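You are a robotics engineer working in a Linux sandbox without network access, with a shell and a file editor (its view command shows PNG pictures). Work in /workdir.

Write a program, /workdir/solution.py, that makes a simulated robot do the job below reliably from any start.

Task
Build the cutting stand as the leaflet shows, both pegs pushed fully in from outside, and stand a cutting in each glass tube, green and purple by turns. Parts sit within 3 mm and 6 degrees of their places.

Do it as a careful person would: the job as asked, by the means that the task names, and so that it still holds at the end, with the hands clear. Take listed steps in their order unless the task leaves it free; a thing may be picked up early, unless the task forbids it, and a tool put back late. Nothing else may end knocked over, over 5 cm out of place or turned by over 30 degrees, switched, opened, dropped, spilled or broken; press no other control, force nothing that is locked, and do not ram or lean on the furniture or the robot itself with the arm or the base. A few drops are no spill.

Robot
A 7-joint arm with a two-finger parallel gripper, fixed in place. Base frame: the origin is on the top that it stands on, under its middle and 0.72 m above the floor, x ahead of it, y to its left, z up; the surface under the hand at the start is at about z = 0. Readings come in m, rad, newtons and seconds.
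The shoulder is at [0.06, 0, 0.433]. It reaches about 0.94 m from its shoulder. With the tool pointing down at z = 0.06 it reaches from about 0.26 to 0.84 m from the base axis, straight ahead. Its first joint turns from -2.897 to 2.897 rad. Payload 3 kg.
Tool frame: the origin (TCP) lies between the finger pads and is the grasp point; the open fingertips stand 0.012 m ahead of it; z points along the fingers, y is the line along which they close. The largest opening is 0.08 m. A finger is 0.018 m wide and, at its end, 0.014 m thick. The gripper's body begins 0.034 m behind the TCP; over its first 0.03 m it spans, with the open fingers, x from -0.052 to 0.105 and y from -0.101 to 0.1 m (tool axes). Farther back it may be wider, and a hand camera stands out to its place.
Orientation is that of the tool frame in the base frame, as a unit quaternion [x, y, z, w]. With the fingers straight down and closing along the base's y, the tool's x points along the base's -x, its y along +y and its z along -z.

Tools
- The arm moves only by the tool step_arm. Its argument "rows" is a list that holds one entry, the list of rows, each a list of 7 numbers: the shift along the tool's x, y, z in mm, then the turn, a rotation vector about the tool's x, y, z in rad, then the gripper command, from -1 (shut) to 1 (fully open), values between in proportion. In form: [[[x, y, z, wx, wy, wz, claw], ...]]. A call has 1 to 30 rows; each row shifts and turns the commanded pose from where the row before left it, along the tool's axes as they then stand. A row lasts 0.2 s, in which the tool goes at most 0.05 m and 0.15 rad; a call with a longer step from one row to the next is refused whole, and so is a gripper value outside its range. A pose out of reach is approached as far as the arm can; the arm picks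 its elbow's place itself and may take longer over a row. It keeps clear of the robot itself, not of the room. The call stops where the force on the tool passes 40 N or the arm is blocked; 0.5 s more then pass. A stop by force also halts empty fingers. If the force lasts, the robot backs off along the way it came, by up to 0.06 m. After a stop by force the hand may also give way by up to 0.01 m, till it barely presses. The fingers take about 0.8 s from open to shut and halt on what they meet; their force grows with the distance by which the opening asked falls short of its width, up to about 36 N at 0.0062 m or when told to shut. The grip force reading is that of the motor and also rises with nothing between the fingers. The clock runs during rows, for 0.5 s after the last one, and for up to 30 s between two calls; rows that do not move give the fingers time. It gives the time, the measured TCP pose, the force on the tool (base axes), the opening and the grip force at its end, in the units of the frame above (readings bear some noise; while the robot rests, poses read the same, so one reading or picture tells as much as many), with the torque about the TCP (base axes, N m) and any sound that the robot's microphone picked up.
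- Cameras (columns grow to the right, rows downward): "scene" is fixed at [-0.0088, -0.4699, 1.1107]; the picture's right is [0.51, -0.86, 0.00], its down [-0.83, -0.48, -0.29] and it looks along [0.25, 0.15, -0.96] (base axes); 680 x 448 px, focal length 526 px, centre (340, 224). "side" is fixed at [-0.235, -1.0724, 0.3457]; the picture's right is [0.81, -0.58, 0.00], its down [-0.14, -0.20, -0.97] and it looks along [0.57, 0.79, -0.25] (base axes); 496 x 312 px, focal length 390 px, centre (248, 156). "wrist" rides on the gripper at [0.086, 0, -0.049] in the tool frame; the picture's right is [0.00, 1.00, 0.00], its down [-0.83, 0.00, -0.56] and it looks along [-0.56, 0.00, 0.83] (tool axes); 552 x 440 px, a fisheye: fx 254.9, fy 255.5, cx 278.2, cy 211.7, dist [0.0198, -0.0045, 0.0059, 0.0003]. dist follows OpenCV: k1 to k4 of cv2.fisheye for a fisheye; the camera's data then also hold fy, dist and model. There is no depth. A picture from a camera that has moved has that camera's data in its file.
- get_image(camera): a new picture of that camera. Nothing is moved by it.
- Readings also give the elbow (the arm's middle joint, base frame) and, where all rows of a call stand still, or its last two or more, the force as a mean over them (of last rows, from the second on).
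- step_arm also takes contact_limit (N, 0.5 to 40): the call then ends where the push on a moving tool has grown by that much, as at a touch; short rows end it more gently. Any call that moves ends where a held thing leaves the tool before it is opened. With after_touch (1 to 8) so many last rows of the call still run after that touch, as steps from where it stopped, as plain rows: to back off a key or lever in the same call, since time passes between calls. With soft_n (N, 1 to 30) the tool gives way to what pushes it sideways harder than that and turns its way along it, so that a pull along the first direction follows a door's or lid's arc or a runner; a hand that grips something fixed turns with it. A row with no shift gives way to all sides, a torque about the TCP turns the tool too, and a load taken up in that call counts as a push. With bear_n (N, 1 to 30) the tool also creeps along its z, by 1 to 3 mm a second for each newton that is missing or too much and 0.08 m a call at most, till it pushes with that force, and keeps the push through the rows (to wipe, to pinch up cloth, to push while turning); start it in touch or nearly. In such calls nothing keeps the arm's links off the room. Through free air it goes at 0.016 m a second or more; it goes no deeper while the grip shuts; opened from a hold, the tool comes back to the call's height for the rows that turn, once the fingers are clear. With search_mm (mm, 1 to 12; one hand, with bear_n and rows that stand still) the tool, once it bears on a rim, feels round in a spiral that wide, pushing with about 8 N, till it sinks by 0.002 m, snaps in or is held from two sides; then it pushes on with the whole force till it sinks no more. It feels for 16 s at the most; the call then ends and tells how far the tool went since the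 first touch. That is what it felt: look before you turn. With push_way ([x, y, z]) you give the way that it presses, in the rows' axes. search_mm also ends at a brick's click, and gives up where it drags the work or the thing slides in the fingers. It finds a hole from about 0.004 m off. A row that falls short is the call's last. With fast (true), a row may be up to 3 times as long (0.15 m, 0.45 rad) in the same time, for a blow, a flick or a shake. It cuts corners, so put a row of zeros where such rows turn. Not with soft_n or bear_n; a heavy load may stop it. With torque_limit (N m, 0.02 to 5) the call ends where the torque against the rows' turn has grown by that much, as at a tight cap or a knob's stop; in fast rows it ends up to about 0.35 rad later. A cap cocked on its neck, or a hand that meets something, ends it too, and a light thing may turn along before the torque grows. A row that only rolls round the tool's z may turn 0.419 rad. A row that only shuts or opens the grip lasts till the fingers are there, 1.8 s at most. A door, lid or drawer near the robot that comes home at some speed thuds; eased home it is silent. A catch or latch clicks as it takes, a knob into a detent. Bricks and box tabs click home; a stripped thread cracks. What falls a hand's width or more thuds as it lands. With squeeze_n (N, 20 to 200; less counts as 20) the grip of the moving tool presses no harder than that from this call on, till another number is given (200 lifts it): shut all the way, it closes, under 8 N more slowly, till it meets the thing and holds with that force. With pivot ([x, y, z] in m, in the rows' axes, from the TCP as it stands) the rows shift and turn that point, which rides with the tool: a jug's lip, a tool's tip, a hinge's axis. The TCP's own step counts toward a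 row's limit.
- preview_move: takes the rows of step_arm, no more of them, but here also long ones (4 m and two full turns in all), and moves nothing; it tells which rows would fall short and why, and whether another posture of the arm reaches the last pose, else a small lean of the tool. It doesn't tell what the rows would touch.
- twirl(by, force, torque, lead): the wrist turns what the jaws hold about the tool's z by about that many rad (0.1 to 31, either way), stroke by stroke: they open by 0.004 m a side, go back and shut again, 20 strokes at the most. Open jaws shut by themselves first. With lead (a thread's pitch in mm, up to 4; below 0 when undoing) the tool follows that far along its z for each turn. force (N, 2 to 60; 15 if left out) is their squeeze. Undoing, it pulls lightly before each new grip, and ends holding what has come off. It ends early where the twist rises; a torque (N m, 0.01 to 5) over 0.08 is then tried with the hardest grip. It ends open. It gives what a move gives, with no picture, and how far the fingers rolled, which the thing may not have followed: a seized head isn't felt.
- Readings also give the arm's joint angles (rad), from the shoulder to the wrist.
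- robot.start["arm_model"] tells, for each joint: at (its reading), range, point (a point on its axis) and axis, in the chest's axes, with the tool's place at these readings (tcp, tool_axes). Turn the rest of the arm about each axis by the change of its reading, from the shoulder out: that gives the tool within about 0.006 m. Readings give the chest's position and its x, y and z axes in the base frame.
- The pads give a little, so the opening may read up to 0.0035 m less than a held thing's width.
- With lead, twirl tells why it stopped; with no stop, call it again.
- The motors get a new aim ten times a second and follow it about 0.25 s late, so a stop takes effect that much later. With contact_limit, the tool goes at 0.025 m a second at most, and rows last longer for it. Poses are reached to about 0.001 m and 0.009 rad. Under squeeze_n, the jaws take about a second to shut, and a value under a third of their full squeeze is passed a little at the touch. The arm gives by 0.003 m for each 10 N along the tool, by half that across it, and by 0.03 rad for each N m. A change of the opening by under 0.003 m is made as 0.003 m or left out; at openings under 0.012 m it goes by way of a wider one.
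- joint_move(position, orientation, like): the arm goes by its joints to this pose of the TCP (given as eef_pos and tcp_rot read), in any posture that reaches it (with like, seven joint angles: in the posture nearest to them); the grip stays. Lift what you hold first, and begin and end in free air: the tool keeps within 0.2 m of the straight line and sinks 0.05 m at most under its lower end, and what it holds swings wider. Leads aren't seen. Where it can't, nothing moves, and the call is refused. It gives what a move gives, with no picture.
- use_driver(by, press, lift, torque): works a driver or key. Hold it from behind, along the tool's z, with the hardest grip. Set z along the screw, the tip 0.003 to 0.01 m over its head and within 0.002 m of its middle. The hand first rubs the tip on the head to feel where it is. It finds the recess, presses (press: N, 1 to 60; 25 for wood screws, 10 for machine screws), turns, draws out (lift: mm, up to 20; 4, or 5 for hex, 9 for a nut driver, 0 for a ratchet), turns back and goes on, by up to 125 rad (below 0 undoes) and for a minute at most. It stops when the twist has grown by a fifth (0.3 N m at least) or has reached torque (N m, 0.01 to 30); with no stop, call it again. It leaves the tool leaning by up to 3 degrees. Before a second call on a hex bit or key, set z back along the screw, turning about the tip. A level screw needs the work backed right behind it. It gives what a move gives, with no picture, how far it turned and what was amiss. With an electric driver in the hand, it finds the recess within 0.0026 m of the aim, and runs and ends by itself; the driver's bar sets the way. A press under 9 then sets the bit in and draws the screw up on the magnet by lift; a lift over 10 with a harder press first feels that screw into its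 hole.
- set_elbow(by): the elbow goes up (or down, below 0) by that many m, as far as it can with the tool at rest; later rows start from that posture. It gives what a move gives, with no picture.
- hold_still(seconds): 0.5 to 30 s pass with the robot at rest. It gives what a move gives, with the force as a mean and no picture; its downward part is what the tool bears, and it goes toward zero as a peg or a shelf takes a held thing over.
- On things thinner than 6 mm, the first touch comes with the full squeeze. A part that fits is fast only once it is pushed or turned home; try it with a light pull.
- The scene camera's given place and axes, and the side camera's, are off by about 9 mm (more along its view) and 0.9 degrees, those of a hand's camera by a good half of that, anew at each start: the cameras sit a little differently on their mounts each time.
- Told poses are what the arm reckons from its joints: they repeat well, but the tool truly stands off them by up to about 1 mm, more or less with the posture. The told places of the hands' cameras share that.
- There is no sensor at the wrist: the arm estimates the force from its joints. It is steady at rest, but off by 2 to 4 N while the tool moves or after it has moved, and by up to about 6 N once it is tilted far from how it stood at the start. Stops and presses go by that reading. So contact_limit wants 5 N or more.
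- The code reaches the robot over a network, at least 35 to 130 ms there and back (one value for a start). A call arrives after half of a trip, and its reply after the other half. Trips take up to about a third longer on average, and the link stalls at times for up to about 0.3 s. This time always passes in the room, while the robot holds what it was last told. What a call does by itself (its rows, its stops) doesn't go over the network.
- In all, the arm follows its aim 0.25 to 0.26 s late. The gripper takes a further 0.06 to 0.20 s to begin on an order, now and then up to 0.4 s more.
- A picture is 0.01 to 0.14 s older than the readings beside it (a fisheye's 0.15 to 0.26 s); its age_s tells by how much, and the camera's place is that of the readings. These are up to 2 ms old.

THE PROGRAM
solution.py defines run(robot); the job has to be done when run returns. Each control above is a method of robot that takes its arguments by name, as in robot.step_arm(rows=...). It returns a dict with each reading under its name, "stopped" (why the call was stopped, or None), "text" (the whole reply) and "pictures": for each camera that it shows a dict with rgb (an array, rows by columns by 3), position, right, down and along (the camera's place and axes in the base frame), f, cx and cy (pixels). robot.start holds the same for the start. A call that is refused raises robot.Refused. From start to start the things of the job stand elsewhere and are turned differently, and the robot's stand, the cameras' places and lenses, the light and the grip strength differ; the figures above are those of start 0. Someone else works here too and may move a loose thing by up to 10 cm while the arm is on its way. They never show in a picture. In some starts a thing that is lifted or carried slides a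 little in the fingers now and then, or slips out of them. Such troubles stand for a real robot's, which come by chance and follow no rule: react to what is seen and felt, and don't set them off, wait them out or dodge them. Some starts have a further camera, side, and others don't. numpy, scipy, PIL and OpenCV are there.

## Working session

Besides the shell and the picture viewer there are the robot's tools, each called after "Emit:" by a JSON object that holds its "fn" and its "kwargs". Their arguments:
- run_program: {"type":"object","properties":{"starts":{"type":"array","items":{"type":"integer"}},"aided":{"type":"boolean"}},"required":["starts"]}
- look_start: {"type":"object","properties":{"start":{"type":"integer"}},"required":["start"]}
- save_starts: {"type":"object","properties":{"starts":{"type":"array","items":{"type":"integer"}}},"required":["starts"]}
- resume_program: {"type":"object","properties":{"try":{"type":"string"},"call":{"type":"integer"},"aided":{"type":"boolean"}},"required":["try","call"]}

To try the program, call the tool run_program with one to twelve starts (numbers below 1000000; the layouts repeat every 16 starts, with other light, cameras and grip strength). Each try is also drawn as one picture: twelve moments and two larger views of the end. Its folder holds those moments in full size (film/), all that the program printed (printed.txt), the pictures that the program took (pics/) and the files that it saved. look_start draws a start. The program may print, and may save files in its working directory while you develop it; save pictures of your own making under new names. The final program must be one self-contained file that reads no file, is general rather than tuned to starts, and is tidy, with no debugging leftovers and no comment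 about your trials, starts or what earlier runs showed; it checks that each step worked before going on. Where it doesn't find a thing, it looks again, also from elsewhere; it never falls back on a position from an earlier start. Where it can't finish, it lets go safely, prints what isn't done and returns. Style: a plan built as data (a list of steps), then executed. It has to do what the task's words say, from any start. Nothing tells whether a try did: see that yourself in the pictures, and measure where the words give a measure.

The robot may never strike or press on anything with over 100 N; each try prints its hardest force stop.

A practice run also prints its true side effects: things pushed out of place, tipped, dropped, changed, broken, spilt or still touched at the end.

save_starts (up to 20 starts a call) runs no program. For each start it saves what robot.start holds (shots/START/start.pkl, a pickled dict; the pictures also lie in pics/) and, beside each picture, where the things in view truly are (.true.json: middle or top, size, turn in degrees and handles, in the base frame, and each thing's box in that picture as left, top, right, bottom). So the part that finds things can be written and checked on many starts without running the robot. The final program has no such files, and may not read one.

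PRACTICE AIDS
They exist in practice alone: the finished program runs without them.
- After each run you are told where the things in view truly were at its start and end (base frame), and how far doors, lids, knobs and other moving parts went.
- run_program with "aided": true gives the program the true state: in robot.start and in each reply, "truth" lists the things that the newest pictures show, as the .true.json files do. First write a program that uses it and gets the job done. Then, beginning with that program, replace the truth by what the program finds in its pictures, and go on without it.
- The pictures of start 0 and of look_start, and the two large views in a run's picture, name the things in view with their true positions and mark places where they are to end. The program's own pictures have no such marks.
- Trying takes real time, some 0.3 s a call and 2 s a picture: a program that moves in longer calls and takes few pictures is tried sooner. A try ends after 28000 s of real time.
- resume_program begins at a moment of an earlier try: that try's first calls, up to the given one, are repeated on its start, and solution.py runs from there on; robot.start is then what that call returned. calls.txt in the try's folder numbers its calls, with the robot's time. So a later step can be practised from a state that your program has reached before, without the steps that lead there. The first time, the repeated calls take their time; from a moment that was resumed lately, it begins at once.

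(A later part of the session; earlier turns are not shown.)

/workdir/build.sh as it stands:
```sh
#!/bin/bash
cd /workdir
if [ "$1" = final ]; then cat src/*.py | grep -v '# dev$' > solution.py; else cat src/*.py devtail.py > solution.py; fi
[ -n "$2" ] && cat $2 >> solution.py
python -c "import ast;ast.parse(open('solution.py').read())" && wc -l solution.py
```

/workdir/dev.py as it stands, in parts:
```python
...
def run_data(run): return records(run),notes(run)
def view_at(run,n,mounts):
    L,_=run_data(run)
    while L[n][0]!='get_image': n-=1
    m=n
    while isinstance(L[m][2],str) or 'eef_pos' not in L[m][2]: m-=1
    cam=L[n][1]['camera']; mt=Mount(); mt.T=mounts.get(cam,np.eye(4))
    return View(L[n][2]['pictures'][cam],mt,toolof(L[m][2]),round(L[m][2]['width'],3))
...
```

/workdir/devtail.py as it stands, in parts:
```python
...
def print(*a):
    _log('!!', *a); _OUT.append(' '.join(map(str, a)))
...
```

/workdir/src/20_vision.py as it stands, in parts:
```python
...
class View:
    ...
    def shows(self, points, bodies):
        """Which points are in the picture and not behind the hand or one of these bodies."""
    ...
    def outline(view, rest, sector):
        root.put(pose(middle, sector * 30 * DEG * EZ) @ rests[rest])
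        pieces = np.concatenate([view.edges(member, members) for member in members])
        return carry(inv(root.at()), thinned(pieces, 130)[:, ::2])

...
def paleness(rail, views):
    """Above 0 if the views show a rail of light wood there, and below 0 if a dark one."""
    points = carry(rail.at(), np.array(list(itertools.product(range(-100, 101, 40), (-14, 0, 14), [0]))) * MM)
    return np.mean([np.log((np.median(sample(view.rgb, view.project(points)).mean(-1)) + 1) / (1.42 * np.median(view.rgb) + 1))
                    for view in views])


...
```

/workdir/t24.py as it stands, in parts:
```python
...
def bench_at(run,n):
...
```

```bash
cd /workdir && cat t120.py; cat t24.py; cat devtail.py; cat lg.sh; sed -n 1,400p src/70_bench.py
```

```text
from t24 import *
run='079_start30064'; w=bench_at(run,101); b=w.bench; L,N=run_data(run); st=[x for x in N if x[0]<=101][-1][2]
members=[x for x in b.group(b.tray) if x.kind not in('peg',)]; T=P(.33508,.15688,0,17.85)
for n in (98,101,104,108,111,114):
    v=view_at(run,n,st['mounts']); b.tray.T=T
    f=fit([v],[(b.tray,T,spread(8,[1,1,4]))],b.bodies+members,(5,3,2)); m=pooled({k:f[k] for k in members})
    print(n,[(k.name,round(f[k].share,2),f[k].count) for k in members],m.share*m.count/(m.count+.04*len(b.tray.shape.points)+1),len(b.tray.shape.points))
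from dev import *
def bench_at(run,n):
    L,N=run_data(run); st=[x for x in N if x[0]<=n][-1][2]
    m=n
    while isinstance(L[m][2],str) or 'eef_pos' not in L[m][2]: m-=1
    class R: start=dict(L[m][2]); Refused=Trouble
    R.start['pictures']=L[0][2]['pictures']
    arm=Arm(R); arm.first={c:View(p,arm.mounts[c],toolof(L[0][2]),.08) for c,p in L[0][2]['pictures'].items()}
    bench=Bench(arm); w=Builder(bench)
    for k,T in st['mounts'].items(): arm.mounts[k].T=T
    pool=[bench.board,bench.tray,bench.base,bench.leaflet,bench.counter]+bench.parts+bench.bodies
    by={'hand':arm.hand,'board':bench.board,'tray':bench.tray,'base':bench.base,None:None}
    every=[]; bench.bodies=[]
    for (name,kind,col,W,T,par),known in zip(st['bodies'],st['known']):
        c=[b for b in pool if b.name==name]
        if c: b=c[0]; pool.remove(b)
        else: b=Body(name,cutting_shape(),kind=kind,colour=col); bench.parts.append(b)
        b.T,b.parent=T,by[par]; every.append(b)
        if known: bench.bodies.append(b)
        if par=='hand': w.part=b
    arm.opening=st['opening']; w.anchor=st['anchor']; w.way_out=st['way_out']
    if st['grip']: w.grip=Grip(*st['grip'])
    for k,T in st['homes']: w.homes[every[k]]=T
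    return w
if __name__=='__main__':
    w=bench_at('013_start4',574); b=w.bench; L,_=run_data('013_start4')
    for n in range(568,575): print(n,show(toolof(L[n][2])),np.array(L[n][2]['joint angles']),L[n][2]['stopped'])
    q=np.array(L[569][2]['joint angles']); room=b.room(); loads=b.loads()
    print(show(forward(q)[0]), room.arm_gap(q[None],loads), room.load_gap(forward(q[None])[0],loads))
    step=PLAN[5][3]; put=w.plan_put(seat_of(step,'tube',b.base.T)); print(put.q, show(forward(put.q)[0]))
    print(room.arm_gap(put.q[None],loads), room.load_gap(forward(put.q[None])[0],loads))
    print(list(itertools.islice(room.routes(q,put.q,loads),2)))


# dev recorder
import pickle as _pickle, time as _time, traceback as _tb
np.set_printoptions(precision=2, suppress=True, linewidth=200)
_S = {'n': 0, 'bench': None, 't': 0}
import builtins as _bi, warnings as _w; _w.simplefilter("ignore", UserWarning)
def _log(*a):
    with open('log.txt', 'a') as f: _bi.print(*a, file=f)
_OUT = []
def print(*a):
    _log('!!', *a); _OUT.append(' '.join(map(str, a)))
def show(T): return np.concatenate([T[:3, 3] * 1000, Rotation.from_matrix(T[:3, :3]).as_euler('xyz', degrees=True)]).round(2)
def _state(bench):
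    every = list(dict.fromkeys(bench.bodies + bench.parts)); w = _S.get('worker')
    return dict(known=[b in bench.bodies for b in every], homes=[(every.index(b), T) for b, T in w.homes.items()], opening=bench.arm.opening,
                grip=None if w.grip is None else tuple(w.grip), anchor=w.anchor, way_out=w.way_out, step=_S.get('step'), aim=bench.arm.aim,
                bodies=[(b.name, b.kind, b.colour, b.at().copy(), b.T.copy(), b.parent.name if b.parent else None) for b in every],
                mounts={k: m.T.copy() for k, m in bench.arm.mounts.items()}, tool=bench.arm.T.copy())
def note(*a):
    _log(f'[{_S["n"]}]', *a)
    if _S['bench'] is not None:
        with open('notes.pkl', 'ab') as f: _pickle.dump((_S['n'], str(a[0]), _state(_S['bench'])), f)
_CAP = 14
def checkpoint(worker, step):
    if len(_OUT) > _CAP: raise RuntimeError('cap')
    _S['bench'] = worker.bench; _S['worker'] = worker; _S['step'] = [(i, j) for i, st in enumerate(PLAN) for j, x in enumerate(st) if x is step][0]
    note('=== step', step[0], 't', _S['t'], 'cpu', round(_time.process_time()), 'MB', __import__('resource').getrusage(0).ru_maxrss // 1000)
class _Rec:
    def __init__(s, r):
        s.r, s.start, s.Refused, s.f = r, r.start, r.Refused, open('rec.pkl', 'wb')
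        _pickle.dump(('start', {}, dict(r.start)), s.f)
    def __getattr__(s, name):
        def call(**kw):
            _S['n'] += 1
            try:
                out = getattr(s.r, name)(**kw)
            except s.Refused as e:
                _pickle.dump((name, kw, str(e)), s.f); s.f.flush(); _log(f'  [{_S["n"]}] REFUSED {name}: {e}'); raise
            _pickle.dump((name, kw, dict(out)), s.f); s.f.flush()
            _S['t'] = out.get('time_s', _S['t'])
            if name != 'get_image' and out.get('stopped'): _log(f'  [{_S["n"]}] STOP {out["stopped"].replace("stopped in ", "").replace(": the force on the tool changed by as much as was asked; the commanded pose now lies on the row" + chr(39) + "s line, as far along as the tool got", " touch")} F={out.get("force")}')
            if name != 'get_image' and 'sound' in out.get('text', ''): _log(f'  [{_S["n"]}]', [l for l in out['text'].split('\n') if 'sound' in l])
            return out
        return call
_run = run
def run(robot):
    t = _time.time()
    try:
        _run(_Rec(robot))
    except Exception:
        print(_tb.format_exc())
    _bi.print(len(_OUT), 'messages; last:', ' | '.join(x[-400:] if 'Traceback' in x else x[:90] for x in _OUT[-2:]), 'real', round(_time.time() - t))
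#!/bin/bash
grep -v -E "land |stand [01]" /workdir/runs/$1/log.txt | sed 's/np.float64//g; s/  */ /g; s/array//g; s/\([0-9]\.[0-9][0-9]\)[0-9]*/\1/g' | cut -c1-170


# ---------------------------------------------------------------- what stands where

FLAT = spread([8, 8, 0.8], [0.25, 0.25, 4])     # a thing that lies on the table, its place roughly known
MOUNT_SPREAD = spread([5, 5, 9], 0.8)
GOOD_MATCH = 0.74
Sighting = collections.namedtuple("Sighting", "quality view body T points pixels")
CUTTINGS = {"green": 3, "purple": 2}
BOARD_AREA = ((-190, 190), (-40, 300), 20)      # mm; where the cuttings are looked for first
# The ways in which a kind of part may rest on a level surface.
RESTS = {"end": [spot(0, 0, TENON), spot(0, 0, 5.9) @ pose(turn=np.pi / 2 * EY)], "rail": [spot(0, 0, RAIL_THICK / 2)],
         "peg": [spot(0, 0, 6.9)], "tube": [np.eye(4), spot(0, 0, TUBE_RADIUS) @ pose(turn=np.pi / 2 * EY)]}


def in_axes(T, wide):
    """A spread, as seen from the axes T."""
    return np.sqrt(wide.reshape(2, 3) ** 2 @ T[:3, :3] ** 2).ravel()


def middle_of(body):
    return placed(body.at()[None], body.shape)[0].mean(0)


class Bench:
    """The things on the table as far as they are known, and ways to look at them and to get about among them."""

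    def __init__(self, arm):
        self.arm = arm
        self.table, self.mounting = Body("table", table_shape()), Body("mounting", mounting_shape())
        self.bodies = [self.table, self.mounting]
        self.board, self.tray = Body("board", board_shape()), Body("tray", tray_shape())
        self.base, self.leaflet = Body("base", base_shape()), Body("leaflet", leaflet_shape())
        self.parts = [Body("lower rail", rail_shape(40.6), spot(0, 0, 20), self.tray, "rail"),
                      Body("top rail", rail_shape(28.8), spot(0, 87, 20), self.tray, "rail")]
        self.parts += [Body("end", end_shape(), spot(x, -90, 26, 90), self.tray) for x in (5, 85)]
        self.parts += [Body("peg", peg_shape(), spot(x, -92.5, 15, 90), self.tray) for x in (-112, -67)]
        self.parts += [Body("tube", tube_shape(), spot(x, 0, SHEET), self.board) for x in RACK_HOLES]
        self.counter = Body("counter", counter_shape(), parent=self.board)
        self.rests = {self.board: np.eye(4), self.tray: np.eye(4), self.base: spot(0, 0, BASE_TOP), self.leaflet: LEAFLET_LEAN}
        self.sightings = []
        self.tried = []         # poses of the tool at which taking a part has failed
        self.unreached = []     # postures that the arm has found no way to
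        self.haunts = {}        # for each lost thing, a block round the place where it may be

    def group(self, body):
        """A body with all that ride on it."""
        return [body] + [b for b in self.parts if b is not body and body in b.chain()]

    def held(self):
        return [body for body in self.bodies if body.parent is self.arm.hand]

    def room(self, without=()):
        return Room([body for body in self.bodies if body.parent is not self.arm.hand and body not in without], self.unreached)

    def loads(self):
        return [(self.arm.hand.shape, np.eye(4))] + [(body.shape, body.T) for body in self.held()]

    def air(self):
        """The room for quick moves: it also spares the places where lost things may be."""
        return Room([body for body in (*self.bodies, *self.haunts.values()) if body.parent is not self.arm.hand], self.unreached)

    def go(self, q):
        """Takes the arm to a posture through free air."""
        arm, barred = self.arm, []
        for _ in range(6):
            route = self.air().route(arm.q, q, self.loads(), barred)
            if route is None:
                break
            for stop, straight in route:
                start = arm.q
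                if not (arm.glide([forward(stop)[0]], touch=12) if straight else arm.swing(stop)):
                    break
            else:
                return
            if arm.stopped and self.held() and arm.width < arm.opening + 0.0007:
                raise Trouble("the part in the hand was lost on the way")
            if arm.stopped:
                arm.glide([forward((arm.q + start) / 2)[0]], touch=15)
                raise Trouble("the arm met something on its way")
            barred.append(np.array([start, stop]))
        self.unreached.append(q)
        raise Trouble("no free way for the arm")

    def vantage(self, points, distance, taken=(), floor=0.0, steep=1.0, facing=None, stem=None):
        """A posture from which the hand's camera sees these points, from another side than the views taken.

        floor is the tool's least height; facing is the normal of a plane that shouldn't be seen edge-on; stem is the
        direction of a line that is best seen square-on.
        """
        centre, lens = points.mean(0), self.arm.first["wrist"]
        sides = [EZ] + [np.cos(up * DEG) * heading(round_ * DEG) + np.sin(up * DEG) * EZ
                        for up in (75, 60, 45, 30) for round_ in range(0, 360, 30)]
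        options = list(itertools.product(sides, (1, 0.75, 1.35), np.arange(8) * 45 * DEG))
        side, scale, roll = (np.array(column) for column in zip(*options))
        cameras = np.array([frame(centre + s * k * distance, -s, np.cross(s, EX + 0.01 * EY)) for s, k, _ in options])
        tools = cameras @ turned(roll) @ inv(CAMERA)
        cost = 2 * np.abs(np.log(scale)) + steep * np.arccos(side[:, 2]) ** 2
        if facing is not None:
            cost += 5 * (np.abs(side @ facing) < 0.24)
        for view in taken:
            cost += 3 * np.exp((side @ unit(view.eye - centre) - 1) / 0.12) + 0.3 * tools[:, :3, 0] @ view.tool[:3, 0]
        if stem is not None:
            cost += 4 * (side @ stem) ** 2
            for view in taken:
                cost += 4 * (unit(np.cross(side, stem)) @ unit(np.cross(view.eye - centre, stem))) ** 4
        room, loads = self.air(), self.loads()
        able = np.nonzero((spare_reach(tools) > 0) & (tools[:, 2, 3] > floor))[0]
        able = able[room.load_gap(tools[able], loads) > SWING_MARGIN]
        least, best = np.inf, None
        for index in able[np.argsort(cost[able])][:260]:
            if cost[index] > least:
                break
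            total = cost[index] + 6 * (1 - lens.imagined(tools[index]).shows(points, self.bodies).mean())
            if total < least:
                effort, path = room.posture_path([tools[index]], loads, self.arm.q)
                if total + 0.6 * effort < least:
                    least, best = total + 0.6 * effort, path[0]
        if best is None:
            raise Trouble("no place to look from")
        return best

    def look_at(self, points, *wishes, **more):
        self.go(self.vantage(points, *wishes, **more))
        return self.arm.look()

    @staticmethod
    def patch(T, x, y, z):
        """A grid of points in a body's axes, given by their ranges in mm."""
        return carry(T, np.array(list(itertools.product(np.linspace(*x, 5), np.linspace(*y, 4), [z]))) * MM)

    @staticmethod
    def outline(body):
        """Points on and just over a body."""
        corners = np.array(list(itertools.product((-1, 1), repeat=3)))
        points = np.concatenate([block[:3] + corners * (block[3:] + MM) for block in body.shape.blocks])
        if body.kind == "cutting":
            points = np.concatenate([SPINE[::2], LEAVES[::4]])
        return carry(body.at(), points)

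    # ------------------------------------------------------------ the first survey

    def spy(self, body, views, centre, reach, yaws, cell, least=GOOD_MATCH):
        """Looks for a large thing with its riders in each of the views, and notes where it shows in them."""
        members = [b for b in self.group(body) if b.kind not in ("peg", "tube", "cutting")]
        others = [b for b in self.bodies if b not in members]
        place, pieces, sightings = body.T, len(body.shape.points), []
        grace = 0.08 * (body is self.base and len(members) > 3)     # much of a built stand lies in shade or behind glass
        for view in views:
            options = []
            for T in [place] + [T for _, T in scan(members, [self.rests[body]], centre, reach, yaws, [view], cell, 3)]:
                if any(gap(T, b.T)[0] < 0.17 for b in (self.board, self.tray, self.base) if b in others):
                    continue
                body.T = T
                found = fit([view], [(body, T, spread(8, [1, 1, 4]))], others + members, (5, 3, 2))
                # One of the riders may have slid.
                match, *fewer = (pooled({b: found[b] for b in members if b is not slid}) for slid in [None] + members[1:])
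                share = max([match.share] + [rest.share - 0.05 for rest in fewer])
                quality = share * match.count / (match.count + 0.04 * pieces + 1) + grace * (T is place)
                if quality > least - grace and match.count > 0.35 * pieces:
                    points = thinned(np.concatenate([view.edges(b, others + members)[:, 2] for b in members]), 16)
                    options.append(Sighting(quality, view, body, self.levelled(body), carry(inv(body.T), points), view.project(points)))
            if options:
                sightings.append(max(options, key=lambda sighting: sighting.quality))
                place = max(sightings, key=lambda sighting: sighting.quality).T
        body.T = place
        self.sightings += sightings
        return bool(sightings)

    def levelled(self, body):
        """The pose in which a large thing would rest exactly."""
        T = turned(yaw_of(body.T)) @ self.rests[body]
        T[:2, 3] = body.T[:2, 3]
        return T

    def calibrate(self, views):
        """Sets the cameras' mounts and the large things' places so that they agree with the sightings and the views."""
        sightings = [seen for seen in self.sightings if np.less(gap(seen.T, seen.body.T), (0.04, 15 * DEG)).all()]
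        mounts = list(dict.fromkeys(seen.view.mount for seen in sightings))
        large = {body: self.levelled(body) for body in self.rests}

        def misses(x):
            for mount, (shift, turn) in zip(mounts, x[3 * len(large):].reshape(-1, 2, 3) * MOUNT_SPREAD.reshape(2, 3)):
                mount.T = pose(shift, turn)
            for (body, T), (dx, dy, yaw) in zip(large.items(), 0.03 * x.reshape(-1, 3)):
                body.T = turned(yaw) @ T
                body.T[:3, 3] = T[:3, 3] + [dx, dy, 0]
            return np.concatenate([(seen.view.project(carry(seen.body.T, seen.points)) - seen.pixels).ravel()
                                   for seen in sightings] + [x])

        misses(least_squares(misses, np.zeros(3 * len(large) + 6 * len(mounts)), loss="soft_l1", max_nfev=40).x)
        free = [(b, self.levelled(b), spread(4, 1) if b is self.leaflet else FLAT) for b in large]
        return fit(views, free + [(mount, np.eye(4), MOUNT_SPREAD) for mount in mounts], self.bodies, (4, 3, 2, 2))

    def find_layout(self):
        """Finds the board, the tray, the base and the leaflet roughly, from high above."""
        arm, scene = self.arm, self.arm.first["scene"]
        middle = scene.on_level(scene.centre, 0)
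        if arm.T[2, 3] < 0.35:
            arm.glide([moved(arm.T, (0.36 - arm.T[2, 3]) * EZ)], 0.1)
        ceiling = Body("unknown", Shape(opaque=False).solid([-2000, -2000, 0], [2000, 2000, 290]))
        ceiling.T = frame(SHOULDER * [1, 1, 0], EZ, middle - SHOULDER) @ spot(2130, 0, 0)
        self.bodies.append(ceiling)
        places = [middle + 0.25 * heading(angle * DEG) * (angle > 0) for angle in (0, 360, 120, 240, 60, 180, 300)]
        views, taken = [scene], []
        for place in places:
            taken.append(self.look_at(self.patch(pose(place), (-200, 200), (-200, 200), 0), 0.52, taken[-1:], 0.33, 3))
            views = views[len(taken) > 1:] + [taken[-1], arm.look("scene")]
            least = GOOD_MATCH - 0.02 * min(len(taken) - 1, 4)      # a blurred picture of a dark thing matches less well
            for body in (self.board, self.tray, self.base):
                if body not in self.bodies and self.spy(body, views, middle, 0.65, np.arange(120) * 3 * DEG, 0.004, least):
                    self.bodies += self.group(body)
            if self.board in self.bodies and self.leaflet not in self.bodies:
                behind, yaws = carry(self.board.T, [-0.28, 0.25, 0]), yaw_of(self.board.T) + steps(24, 2) * DEG
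                if self.spy(self.leaflet, views + taken[:-1], behind, 0.26, yaws, 0.004, least):
                    self.bodies.append(self.leaflet)
            missing = [body.name for body in self.rests if body not in self.bodies]
            if not missing:
                self.bodies[self.bodies.index(ceiling)] = self.counter
                return taken
            views = views[:1] if len(taken) == 1 else []
        raise Trouble("not found: " + ", ".join(missing))

    def survey(self):
        """Measures where everything stands, and with that how the cameras truly sit."""
        views = self.find_layout()
        tour = [(self.tray, ((-130, 130), (-110, 110), 25), 0.27, 2), (self.base, ((-135, 135), (-40, 40), 1), 0.26, 1),
                (self.board, BOARD_AREA, 0.36, 4)]
        for body, area, distance, count in tour:
            taken, facing = [], body.T[:3, 1] if body is self.board else None
            for _ in range(count):
                taken.append(self.look_at(self.patch(body.T, *area), distance, taken, 0.2, 1, facing))
                self.spy(body, taken[-1:], body.T[:3, 3], 0.13, yaw_of(body.T) + steps(30, 1.5) * DEG, 0.002)
            views += taken
        self.calibrate(views + [self.arm.look("scene")])
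        self.counter.ride(None)
        if self.base.T[:2, 0] @ self.base.T[:2, 3] < 0:
            self.base.T = self.base.T @ turned(np.pi)
        self.find_plants(views[-5:])

    def find_plants(self, views):
        """Finds the cuttings on and around the board, with further views if some don't show in these."""
        centre, racked = carry(self.board.T, [0, 0.13, 0.05]), [self.board.T @ spot(x, 115, SHEET) for x in RACK_HOLES]
        area = self.patch(self.board.T, *BOARD_AREA)
        for colour, count in CUTTINGS.items():
            found = find_cuttings(colour, views, self.bodies, centre, 0.42, racked)
            with contextlib.suppress(Trouble):
                for _ in range(3):
                    if len(found) < count:
                        views = views[1:] + [self.look_at(area, 0.4, views, 0.24, 0.5, self.board.T[:3, 1])]
                        found = max(find_cuttings(colour, views, self.bodies, centre, 0.42, racked), found, key=len)
            for cutting in found[:count]:
                self.bodies.append(cutting)
                x, y, _ = carry(inv(self.board.T), middle_of(cutting))
                cutting.ride(self.board if max(abs(x), abs(y - 0.065)) < 0.13 else None)
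            self.parts += found[:count] + [Body(f"{colour} cutting", cutting_shape(), self.board.T, None, "cutting", colour)
                                           for _ in range(count - len(found))]

    # ------------------------------------------------------------ things that have moved

    def suspect(self, body, stray):
        """Keeps quick moves away from where a thing may be: up to stray (mm) from its last place."""
        axes = turned(yaw_of(body.at()))
        points = carry(inv(axes), np.concatenate([self.outline(member) for member in self.group(body)])) / MM
        self.haunts[body] = Body("haunt", Shape().solid(points.min(0) - [stray, stray, 500], points.max(0) + [stray, stray, 0]), axes)

    def lose(self, body):
        """Notes that a thing isn't where it was thought to be."""
        if body.parent not in (self.tray, self.board):
            body.ride(None)
        gone = self.group(body)
        self.bodies = [other for other in self.bodies if other not in gone]

    def twin(self, body):
        """Whether a body stands in the place of another one of its kind."""
        return any(same_stem(body, other) if body.kind == "cutting" else np.linalg.norm(middle_of(other) - middle_of(body)) < 0.012
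                   for other in self.bodies if other.kind == body.kind and other is not body)

    def spy_part(self, part, views, centre, reach):
        """Looks for a rigid part in the views; tells whether it was found. A tube may have dropped into a hole."""
        last, bodies, glass = part.T, self.bodies + [part], part.kind == "tube"
        rests = [moved(rest, level * MM * EZ) for rest in RESTS[part.kind] for level in (0, SHEET, 15, BASE_TOP)]
        yaws = np.arange(0, 360, 3 if part.kind == "rail" else 7.5) * DEG
        holes = [self.board.T @ spot(x, 0, SHEET) for x in RACK_HOLES] + [self.base.T @ spot(x, 0, -CUP_DEPTH) for x in HOLES]
        best, place = GOOD_MATCH - 0.12, None
        for T in [last] + holes * glass + [T for _, T in scan([part], rests, centre, reach, yaws, views, reach / 90, 12)]:
            part.T = T
            match = fit(views, [(part, T, in_axes(T, spread([3, 3, 4], 5)))], bodies, (6, 4, 3, 2, 2))[part]
            quality = match.share * match.count / (match.count + 0.06 * len(part.shape.points) + 2)
            if glass:
                buried = ball_gaps(middle_of(part)[None, None], np.zeros(1), self.room().blocks).min() < 0.002
                quality += np.clip(3 * veil(part, views, bodies) - 0.2, -0.4, 0.2) - buried
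            elif part.kind == "rail":
                quality += np.clip(paleness(part, views) * (1 if part.name == "top rail" else -1), -0.3, 0)
            note("  candidate", part.name, round(quality, 2), match, show(part.T))  # dev
            if quality > best and not self.twin(part):
                best, place = quality, part.T
        part.T = last if place is None else place
        for T in holes[:len(RACK_HOLES)] * (glass and place is not None):
            if np.linalg.norm(middle_of(part) - carry(T, TUBE_LENGTH / 2 * MM * EZ)) < 0.012:
                part.parent, part.T = self.board, inv(self.board.T) @ T
        return place is not None

    def spy_cutting(self, cutting, views, centre, reach):
        """Looks for a cutting in the views; tells whether it was found."""
        last = cutting.T
        for found in find_cuttings(cutting.colour, views, self.bodies, centre, reach + 0.09, [last]):
            cutting.T = found.T
            if not self.twin(cutting):
                return True
        cutting.T = last
        return False

    def locate(self, body):
        """Looks for a thing where it was last, and then farther and farther from there; tells whether it was found."""
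        last = middle_of(body) * [1, 1, 0]
        areas = [(last, 0.15), (last, 0.3)] + [(last + 0.33 * heading(angle * DEG), 0.2) for angle in range(0, 360, 60)]
        for centre, reach in areas[:2] if body in self.rests else areas:
            views, area = [], self.patch(pose(centre), (-800 * reach, 800 * reach), (-800 * reach, 800 * reach), 20)
            with contextlib.suppress(Trouble):
                for _ in range(4 if body.kind == "cutting" else 2):
                    views.append(self.look_at(area, 0.14 + 0.8 * reach, views, 0.2))
            if len(views) < 2:
                continue
            if body in self.rests:
                found = self.spy(body, views, centre, reach, yaw_of(body.T) + steps(88, 2) * DEG, 0.003)
            else:
                found = (self.spy_cutting if body.kind == "cutting" else self.spy_part)(body, views, centre, reach)
            note("search", body.name, found, show(body.T))  # dev
            if found:
                return True
        return False

    def moved_along(self, part):
        """Looks whether the tray or the board that a lost part was on has moved; if not, the part counts as loose."""
        carrier, place, last = part.parent, part.T, part.parent.T
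        part.ride(None)
        self.suspect(carrier, 60)
        self.locate(carrier)
        del self.haunts[carrier]
        distance, angle = gap(last, carrier.T)
        if distance > 0.005 or angle > 2.5 * DEG:
            part.parent, part.T = carrier, place
        else:
            carrier.T = last
        return part.parent is not None

    def search(self, body):
        """Tries to find a lost thing again; tells whether it was found."""
        if body.parent and body.parent not in self.bodies and self.search(body.parent):
            return True
        found = body.parent and self.moved_along(body) or self.locate(body)
        if found:
            self.haunts.pop(body, None)
            self.bodies += self.group(body)
        return found
```

```bash
cd /workdir && ./build.sh && cp -r src src_084 && cat > t122.py <<'E'
from t24 import *
import glob,os,sys
for d in sorted(glob.glob('runs/079_*'))+sorted(glob.glob('runs/078_*')):
    run=os.path.basename(d)
    try:
        L,N=run_data(run)
    except Exception as e:
        print(run,e); continue
    n0=N[0][0]; st=N[0][2]
    w=bench_at(run,n0); b=w.bench
    out=[]
    for n in range(1,n0):
        if L[n][0]=='get_image' and L[n][1].get('camera')=='wrist':
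            v=view_at(run,n,st['mounts'])
            rails=[p for p in b.parts if p.kind=='rail']
            if all(v.shows(b.outline(r),b.bodies).mean()>.4 for r in rails):
                out.append([round(float(paleness(r,[v])),2) for r in rails])
    print(run,out)
E
./py t122.py; df -h /workdir | tail -1
```

```text
3015 solution.py
079_start30049 []
079_start30050 []
079_start30051 []
079_start30052 []
079_start30053 []
079_start30054 []
079_start30055 []
079_start30056 []
079_start30060 []
079_start30061 []
079_start30064 []
079_start30076 []
078_start20000 []
078_start30007 []
078_start30012 []
078_start30028 []
078_start30036 []
078_start30038 []
078_start30039 []
078_start30044 []
078_start30045 []
078_start30046 []
078_start30047 []
078_start30048 []
/dev/vda        252G  8.5G   73G  11% /
```

```bash
cd /workdir && cat dev.py; head -20 runs/079_start30049/log.txt; sed -n 1,120p src/20_vision.py
```

```text
import glob,pickle,sys,json,time
_src=''.join(open(f).read() for f in sorted(glob.glob('/workdir/src/*.py')))
exec(compile(_src,'solution_dev','exec'))
from sheet import sheet
from PIL import Image
np.set_printoptions(precision=3,suppress=True,linewidth=170)
def draw(view,bodies,others=(),zoom=2,gain=1.0,flip=True,crop=None):
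    im=cv2.resize(np.clip(view.rgb*gain,0,255).astype(np.uint8),None,fx=zoom,fy=zoom,interpolation=cv2.INTER_CUBIC)
    for b in bodies:
        P=view.edges(b,list(bodies)+list(others))
        held=b.chain()[-1].name=='hand'
        if getattr(b,'colour',None) is not None:
            P=np.array([[0,0,z] for z in range(0,158,6)]+[[0,y,132] for y in (-34,-22,-10,10,22,34)])*MM
            P=np.repeat(carry(b.at(view.tool),P)[:,None],5,1)
        if not len(P): continue
        uv=(view.project(P)+.5)*zoom-.5
        for u in uv[:,2]:
            if np.abs(u).max()<1e4: cv2.circle(im,tuple(int(x*16) for x in u),12 if zoom>1 else 6,(255,0,0) if held or getattr(b,'colour',None) else (0,255,0),-1,cv2.LINE_AA,4)
    if crop is not None: im=im[crop[1]*zoom:crop[3]*zoom,crop[0]*zoom:crop[2]*zoom]
    return im[::-1,::-1] if flip and view.dist is not None else im
def toolof(o):
    T=pose(o['eef_pos']); T[:3,:3]=Rotation.from_quat(o['tcp_rot']).as_matrix(); return T
def P(x,y,z,yaw): return pose([x,y,z],[0,0,yaw*DEG])
def show(T): return np.concatenate([T[:3,3]*1000,Rotation.from_matrix(T[:3,:3]).as_euler('xyz',degrees=True)]).round(2)
def orth(view,T,xr,yr,res,grid=10,gain=1.0):
    """plane z=0 of pose T; ranges in mm; y up"""
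    from PIL import ImageDraw
    xs=np.arange(xr[0],xr[1],res);ys=np.arange(yr[1],yr[0],-res)
    X,Y=np.meshgrid(xs,ys)
    uv=view.project(carry(T,np.stack([X,Y,0*X],-1)*MM)).astype(np.float32)
    im=np.clip(cv2.remap(view.rgb,uv[...,0],uv[...,1],cv2.INTER_CUBIC)*gain,0,255).astype(np.uint8)
    if grid:
        I=Image.fromarray(im);D=ImageDraw.Draw(I,'RGBA')
        for x in np.arange(np.ceil(xr[0]/grid)*grid,xr[1],grid):
            c=(x-xr[0])/res; D.line([(c,0),(c,len(ys))],fill=(0,255,255,45)); D.text((c+1,0),f'{x:.0f}',fill=(255,255,0))
        for y in np.arange(np.ceil(yr[0]/grid)*grid,yr[1],grid):
            c=(yr[1]-y)/res; D.line([(0,c),(len(xs),c)],fill=(0,255,255,45)); D.text((0,c),f'{y:.0f}',fill=(255,255,0))
        im=np.array(I)
    return im
def true_bodies(s):
    from util import truth
    t=truth(s); g=lambda n:[x for x in t if x['name']==n]
    out={}
    b=g('cutting stand base')[0]; out['base']=Body('base',base_shape(),P(*b['centre'][:2],.022,b['yaw']))
    lo=np.array(g('lower rail')[0]['centre']); 
    if g('top rail'): y=unit((np.array(g('top rail')[0]['centre'])-lo)*[1,1,0])
    else: y=unit((lo-np.array(b['centre']))*[1,1,0])
    yw=g('lower rail')[0]['yaw']
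    if heading((yw+90)*DEG)@y<0: yw+=180
    T=P(lo[0],lo[1],0,yw); out['tray']=Body('tray',tray_shape(),T)
    out['low']=Body('low',rail_shape(40.6),T@pose([0,0,.02])); out['top']=Body('top',rail_shape(28.8),T@pose([0,.087,.02]))
    for k,x in enumerate((5,85)): out[f'end{k}']=Body('end',end_shape(),T@P(x*MM,-.09,.026,90))
    for k,x in enumerate((-112,-67)): out[f'peg{k}']=Body('peg',peg_shape(),T@P(x*MM,-.0926,.015,90))
    tb=np.array([x['centre'] for x in g('glass tube')]); c=tb.mean(0); x=unit(tb[-1]-tb[0])
    if x@(c-lo)<0: x=-x
    T=frame([c[0],c[1],0],EZ,x); out['board']=Body('board',board_shape(),T)
    for k in range(5):
        out[f'tube{k}']=Body('tube',tube_shape(),T@pose([(k-2)*.05,0,.008]))
    return out
def records(run):
    f=open(sorted(glob.glob(f'/workdir/runs/{run}*/rec.pkl'))[0],'rb'); out=[]
    while True:
        try: out.append(pickle.load(f))
        except Exception: return out
class EndOfReplay(BaseException): pass
class Replay:
    class Refused(Exception): pass
    def __init__(s,run,stop=None):
        s.L=records(run); s.start=s.L[0][2]; s.n=0; s.stop=stop
    def __getattr__(s,name):
        def call(**kw):
            s.n+=1
            if s.n>=len(s.L) or (s.stop and s.n>s.stop): raise EndOfReplay()
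            n,k,o=s.L[s.n]
            if n!=name: print('DIVERGED at',s.n,n,name); raise EndOfReplay()
            if isinstance(o,str): raise s.Refused(o)
            return o
        return call
RUNS={0:'005_start0',7:'005_start7',**{s:f'006_start{s}' for s in (1,2,3,4,5,6,8)},**{s:f'007_start{s}' for s in range(9,16)}}
class PicArm(Arm):
    """plays back only the pictures of a run"""
    def __init__(s,run):
        s.L=records(run)
        class R: start=s.L[0][2]; Refused=Trouble
        Arm.__init__(s,R)
        s.pics={c:[o for n,k,o in s.L[1:] if n=='get_image' and k['camera']==c] for c in ('wrist','scene')}
        s.prev={id(o):p for (_,_,p),(n,k,o) in zip(s.L,s.L[1:])}
    def glide(s,*a,**k): return True
    def look(s,camera='wrist'):
        o=s.pics[camera].pop(0); r=o
        while 'eef_pos' not in r: r=s.prev[id(r)]
        s._note(r); v=s._view(camera,o['pictures'][camera]); s.hand.T=v.tool; return v
class PicBench(Bench):
    def look_at(s,*a,**k): return s.arm.look()
def surveyed(s):
    """bench with saved survey result and the survey's views"""
    b=PicBench(PicArm(RUNS[s])); a=b.arm
    T,M=pickle.load(open(f'/workdir/v/survey{s}.pkl','rb'))
    for n in T: getattr(b,n).T=T[n]
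    for k in M: a.mounts[k].T=M[k]
    for x in (b.board,b.tray,b.base): b.bodies+=b.group(x)
    b.bodies+=[b.leaflet,b.counter]; b.counter.ride(None)
    views=[a.look() for _ in range(len(a.pics['wrist']))]
    a.look('scene'); views.append(a.look('scene'))
    return b,views
def tile(ims,cols):
    h=max(i.shape[0] for i in ims); w=max(i.shape[1] for i in ims)
    out=np.zeros((h*-(-len(ims)//cols),w*cols,3),np.uint8)
    for k,i in enumerate(ims): out[k//cols*h:k//cols*h+i.shape[0],k%cols*w:k%cols*w+i.shape[1]]=i
    return out
def save(im,name): Image.fromarray(np.ascontiguousarray(im)).save(f'/workdir/v/{name}.png')
def note(*a): pass
SHAPES={'table':table_shape,'mounting':mounting_shape,'board':board_shape,'tray':tray_shape,'base':base_shape,'leaflet':leaflet_shape,'counter':counter_shape,
 'lower rail':lambda:rail_shape(40.6),'top rail':lambda:rail_shape(28.8),'end':end_shape,'peg':peg_shape,'tube':tube_shape,'green cutting':cutting_shape,'purple cutting':cutting_shape}
def notes(run):
    f=open(sorted(glob.glob(f'/workdir/runs/{run}*/notes.pkl'))[0],'rb'); out=[]
    while True:
        try: out.append(pickle.load(f))
        except Exception: return out
@functools.lru_cache(2)
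def run_data(run): return records(run),notes(run)
def view_at(run,n,mounts):
    L,_=run_data(run)
    while L[n][0]!='get_image': n-=1
    m=n
    while isinstance(L[m][2],str) or 'eef_pos' not in L[m][2]: m-=1
    cam=L[n][1]['camera']; mt=Mount(); mt.T=mounts.get(cam,np.eye(4))
    return View(L[n][2]['pictures'][cam],mt,toolof(L[m][2]),round(L[m][2]['width'],3))
def state_at(run,n,first=True):
    """view of the picture at or before call n, and the bodies as noted first at or after n"""
    L,N=run_data(run); c=[x for x in N if x[0]>=n]; st=c[0][2] if first else [x for x in c if x[0]==c[0][0]][-1][2]
    v=view_at(run,n,st['mounts']); hand=Body('hand',None,v.tool); B=[]
    for name,kind,col,W,T,par in st['bodies']:
        if name not in SHAPES: continue
        b=Body(name,SHAPES[name](),W,kind=kind,colour=col); b.par=par
        if par=='hand': b.parent=hand; b.T=T
        B.append(b)
    for b in B:
        if b.par and b.par!='hand': b.ride(([x for x in B if x.name==b.par] or [None])[0])
    return v,B
[0] === step survey of the table t 0 cpu 1 MB 113
[27] === step room round the base t 55.0 cpu 31 MB 248
[32] drag base Match(share=0.9137635177647822, count=189) [555.75  71.7   21.86   0.07  -0.02  50.21] [499.31  38.49  22.     0.     0.    50.27]
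[34] width 0.0124 squeeze 35.6 off [ 0.21 -0.14 -0.2   0.25  0.03 -0.17]
[43] search base True [500.01  38.03  22.     0.     0.    50.18]
[43] === step end in the base t 98.2 cpu 32 MB 248
[43] take end True (np.float64(0.2), array([  0.,   0.,  86., 180.,  15.,  90.]))
[46] recognise end Match(share=0.8381699540398337, count=66) [ 0.74  0.46  0.08  0.05 -0.13  0.08]
[49] width 0.012 squeeze 35.2 off [-0.1   0.51  0.14  0.   -0.01 -0.1 ]
[54]     held 0.89 57 [-0.55  0.49 -0.47  0.15  0.19  0.18]
[54]     stand 0.91 162 False [499.75  38.17  21.43   0.19   0.06  50.36] lean 0.0
[55]   gate 18.0 tip 0 [0. 0. 0.]
[56]       land [0.17 0.08]
[57]     held 0.88 57 [-0.68  0.55 -0.36  0.2   0.22  0.13]
[57]     stand 0.93 147 False [499.67  38.24  21.61   0.24   0.04  50.37] lean -0.0
[57]   before [-0.16 -0.36 -0.8 ]
[59]     held 0.89 55 [-0.62  0.53 -0.44  0.18  0.17  0.15]
[59]     stand 0.9 142 False [499.56  38.26  21.81   0.16  -0.06  50.34] lean -0.0
[59]   inside [-0.31 -0.31 -6.65]
  [60] STOP row 3 touch F=[2.2, -0.6, 1.8]


# ---------------------------------------------------------------- pictures

CAMERA = pose([0.086, 0, -0.0489]) @ pose(turn=-34.22 * DEG * EY) @ pose(turn=90 * DEG * EZ)


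class Mount:
    """How a camera truly sits, as against what is told of it."""

    def __init__(self):
        self.T = np.eye(4)


class View:
    """One picture, with its camera's pose and lens, and the pose and opening of the hand when it was taken."""

    def __init__(self, picture, mount, tool, opening):
        self.rgb = np.asarray(picture["rgb"])[..., :3].astype(np.float32)
        self.told = frame(picture["position"], picture["along"], np.asarray(picture["right"], float))
        self.mount, self.tool = mount, tool
        self.focal = np.array([picture["f"], picture.get("fy", picture["f"])], float)
        self.centre = np.array([picture["cx"], picture["cy"]], float)
        self.dist = picture["dist"] if picture.get("model") == "fisheye" else None
        self.size = np.array(self.rgb.shape[1::-1])
        on_hand = gap(self.told, tool @ CAMERA)[0] < 0.02
        self.hand = Body("hand", hand_shape(opening, camera=not on_hand))
        if on_hand:
            self.tool = tool.copy()
            self.tool[:3, :3] = self.told[:3, :3] @ CAMERA[:3, :3].T
            self.told = self.tool @ CAMERA

    def imagined(self, tool):
        """The hand camera's view from another pose of the tool, without a picture."""
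        view = copy.copy(self)
        view.tool, view.told = tool, tool @ CAMERA
        return view

    @property
    def T(self):
        return self.told @ self.mount.T

    @property
    def eye(self):
        return self.T[:3, 3]

    def _bend(self, angle):
        return np.polyval(list(self.dist[::-1]) + [1], np.minimum(angle, 1.3) ** 2)

    def project(self, points):
        T = self.T
        c = (points - T[:3, 3]) @ T[:3, :3]
        if self.dist is None:
            return self.centre + self.focal * c[..., :2] / np.maximum(c[..., 2:], 1e-6)
        off = np.maximum(np.hypot(c[..., :1], c[..., 1:2]), 1e-9)
        angle = np.arctan2(off, c[..., 2:])
        return self.centre + self.focal * c[..., :2] * (angle * self._bend(angle) / off)

    def rays(self, pixels):
        """Directions in the base frame."""
        p = (np.asarray(pixels, float) - self.centre) / self.focal
        if self.dist is None:
            return unit(np.concatenate([p, np.ones_like(p[..., :1])], -1)) @ self.T[:3, :3].T
        off = np.maximum(np.linalg.norm(p, axis=-1, keepdims=True), 1e-9)
        angle = off
        for _ in range(6):
            angle = off / self._bend(angle)
        return np.concatenate([p * np.sin(angle) / off, np.cos(angle)], -1) @ self.T[:3, :3].T

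    def on_level(self, pixels, height):
        rays = self.rays(pixels)
        return self.eye + rays * ((height - self.eye[2]) / np.minimum(rays[..., 2:], -1e-3))

    def inside(self, pixels, border=4):
        ok = ((pixels > border) & (pixels < self.size - 1 - border)).all(-1)
        if self.dist is not None:
            ok &= np.linalg.norm(pixels - self.centre, axis=-1) < self.size[0] / 2 - 6 - border
        return ok

    def shows(self, points, bodies):
        """Which points are in the picture and not behind the hand or one of these bodies."""
        seen = self.inside(self.project(points))
        for body in [self.hand] + [b for b in bodies if b.shape.opaque]:
            if seen.any():
                back = inv(body.at(self.tool))
                seen[seen] = ~body.shape.hides(carry(back, self.eye), carry(back, points[seen]))
        return seen

    def edges(self, body, bodies):
        """The pieces of a body's edges that should show among these bodies, in the base frame."""
        T = body.at(self.tool)
        points, outward = body.shape.edges(carry(inv(T), self.eye))
        probes = carry(T, points[:, ::2] + 0.4 * MM * outward[:, None])
        points = carry(T, points)[self.shows(probes.reshape(-1, 3), bodies).reshape(-1, 3).all(1)]
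        pixels = self.project(points[:, ::2])
        overgrown = sample(foliage(self), pixels).max(1, initial=0) > 0.6
        return points[(np.linalg.norm(pixels[:, 2] - pixels[:, 0], axis=-1) > 1.2) & ~overgrown]


def sample(image, pixels):
    flat = pixels.reshape(-1, 2).astype(np.float32)
    padded = np.resize(flat, (len(flat) // 1024 + 1, 1024, 2))
    values = cv2.remap(image, padded, None, cv2.INTER_LINEAR, borderMode=cv2.BORDER_REPLICATE)
    return values.reshape((-1,) + image.shape[2:])[:len(flat)].reshape(pixels.shape[:-1] + image.shape[2:])


def edge_map(rgb, blur):
    """Edges as doubled-angle vectors of a length up to one, whichever side is the brighter."""
    smooth = cv2.GaussianBlur(rgb, (0, 0), 0.7)
    gx, gy = (cv2.Sobel(smooth, cv2.CV_32F, dx, 1 - dx, scale=1 / 8) for dx in (1, 0))
    xx, yy, xy = (gx * gx).sum(-1), (gy * gy).sum(-1), (gx * gy).sum(-1)
    faint = 1.5 + 0.035 * cv2.GaussianBlur(smooth.mean(-1), (0, 0), 3)
    power = np.maximum(xx + yy, 0.8 * cv2.dilate(xx + yy, np.ones((3, 3), np.uint8)))
    return cv2.GaussianBlur(np.dstack([xx - yy, 2 * xy]) / (power + faint ** 2)[..., None], (0, 0), blur)


def doubled(tangent):
    """The doubled-angle vector of the normal to this direction."""
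    t = unit(tangent)
    return np.stack([t[..., 1] ** 2 - t[..., 0] ** 2, -2 * t[..., 0] * t[..., 1]], -1)
```

```bash
cd /workdir && sed -i 's/n0=N\[0\]\[0\]; st=N\[0\]\[2\]/n0=N[1][0]; st=N[1][2]/' t122.py && ./py t122.py
```

```text
079_start30049 [[-1.03, -0.08], [-0.75, 0.17], [-0.94, 0.05], [-0.96, 0.03], [-1.14, -0.35]]
079_start30050 [[-0.79, 0.03], [-0.64, 0.35]]
079_start30051 [[-0.78, 0.12], [-0.56, 0.24], [-0.58, 0.43]]
079_start30052 [[-0.43, 0.42], [-0.57, 0.26], [-0.71, 0.23]]
079_start30053 [[-0.65, 0.11], [-0.56, 0.41], [-0.64, 0.16], [-0.57, 0.26], [-0.93, 0.01]]
079_start30054 [[-0.41, 0.37], [-0.49, 0.5], [-0.39, 0.5]]
079_start30055 [[-0.62, 0.09], [-0.65, 0.34]]
079_start30056 [[-0.55, 0.39], [-0.58, 0.11], [-0.07, 0.02]]
079_start30060 [[-0.62, 0.18], [-0.62, 0.2], [-0.43, 0.4]]
079_start30061 [[-0.49, 0.4], [-0.42, 0.29], [-0.52, 0.44]]
079_start30064 [[-0.63, 0.09], [-0.58, 0.25], [-0.58, 0.41]]
079_start30076 [[-0.51, 0.31], [-0.42, 0.44], [-0.5, 0.5]]
078_start20000 [[-0.64, 0.27], [-0.52, 0.45], [0.17, 0.15]]
078_start30007 [[-0.47, 0.29], [-0.41, 0.24], [-0.57, 0.48]]
078_start30012 [[-0.89, -0.14], [-1.06, -0.35], [-0.7, -0.15], [-0.57, 0.39]]
078_start30028 [[-0.63, 0.28], [-0.52, 0.45], [-0.38, 0.28], [-0.61, 0.25]]
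078_start30036 [[-0.26, 0.28], [-0.48, 0.45], [-0.37, 0.43]]
078_start30038 [[-0.6, 0.37], [-0.54, 0.44], [-0.51, 0.36], [-0.41, 0.44]]
078_start30039 [[-0.52, 0.35], [-0.56, 0.34], [-0.53, 0.48]]
078_start30044 [[-0.66, 0.16], [-0.59, 0.27], [-0.41, 0.43]]
078_start30045 [[-0.59, 0.09], [-0.86, 0.13], [-0.67, 0.29], [-0.97, -0.02]]
078_start30046 [[-0.7, 0.3], [-0.52, 0.41], [-0.62, 0.23]]
078_start30047 [[-0.6, 0.19], [-0.62, 0.32], [-0.13, 0.3]]
078_start30048 [[-0.98, -0.01], [-0.56, 0.29], [-0.52, 0.44], [0.19, 0.04]]
```

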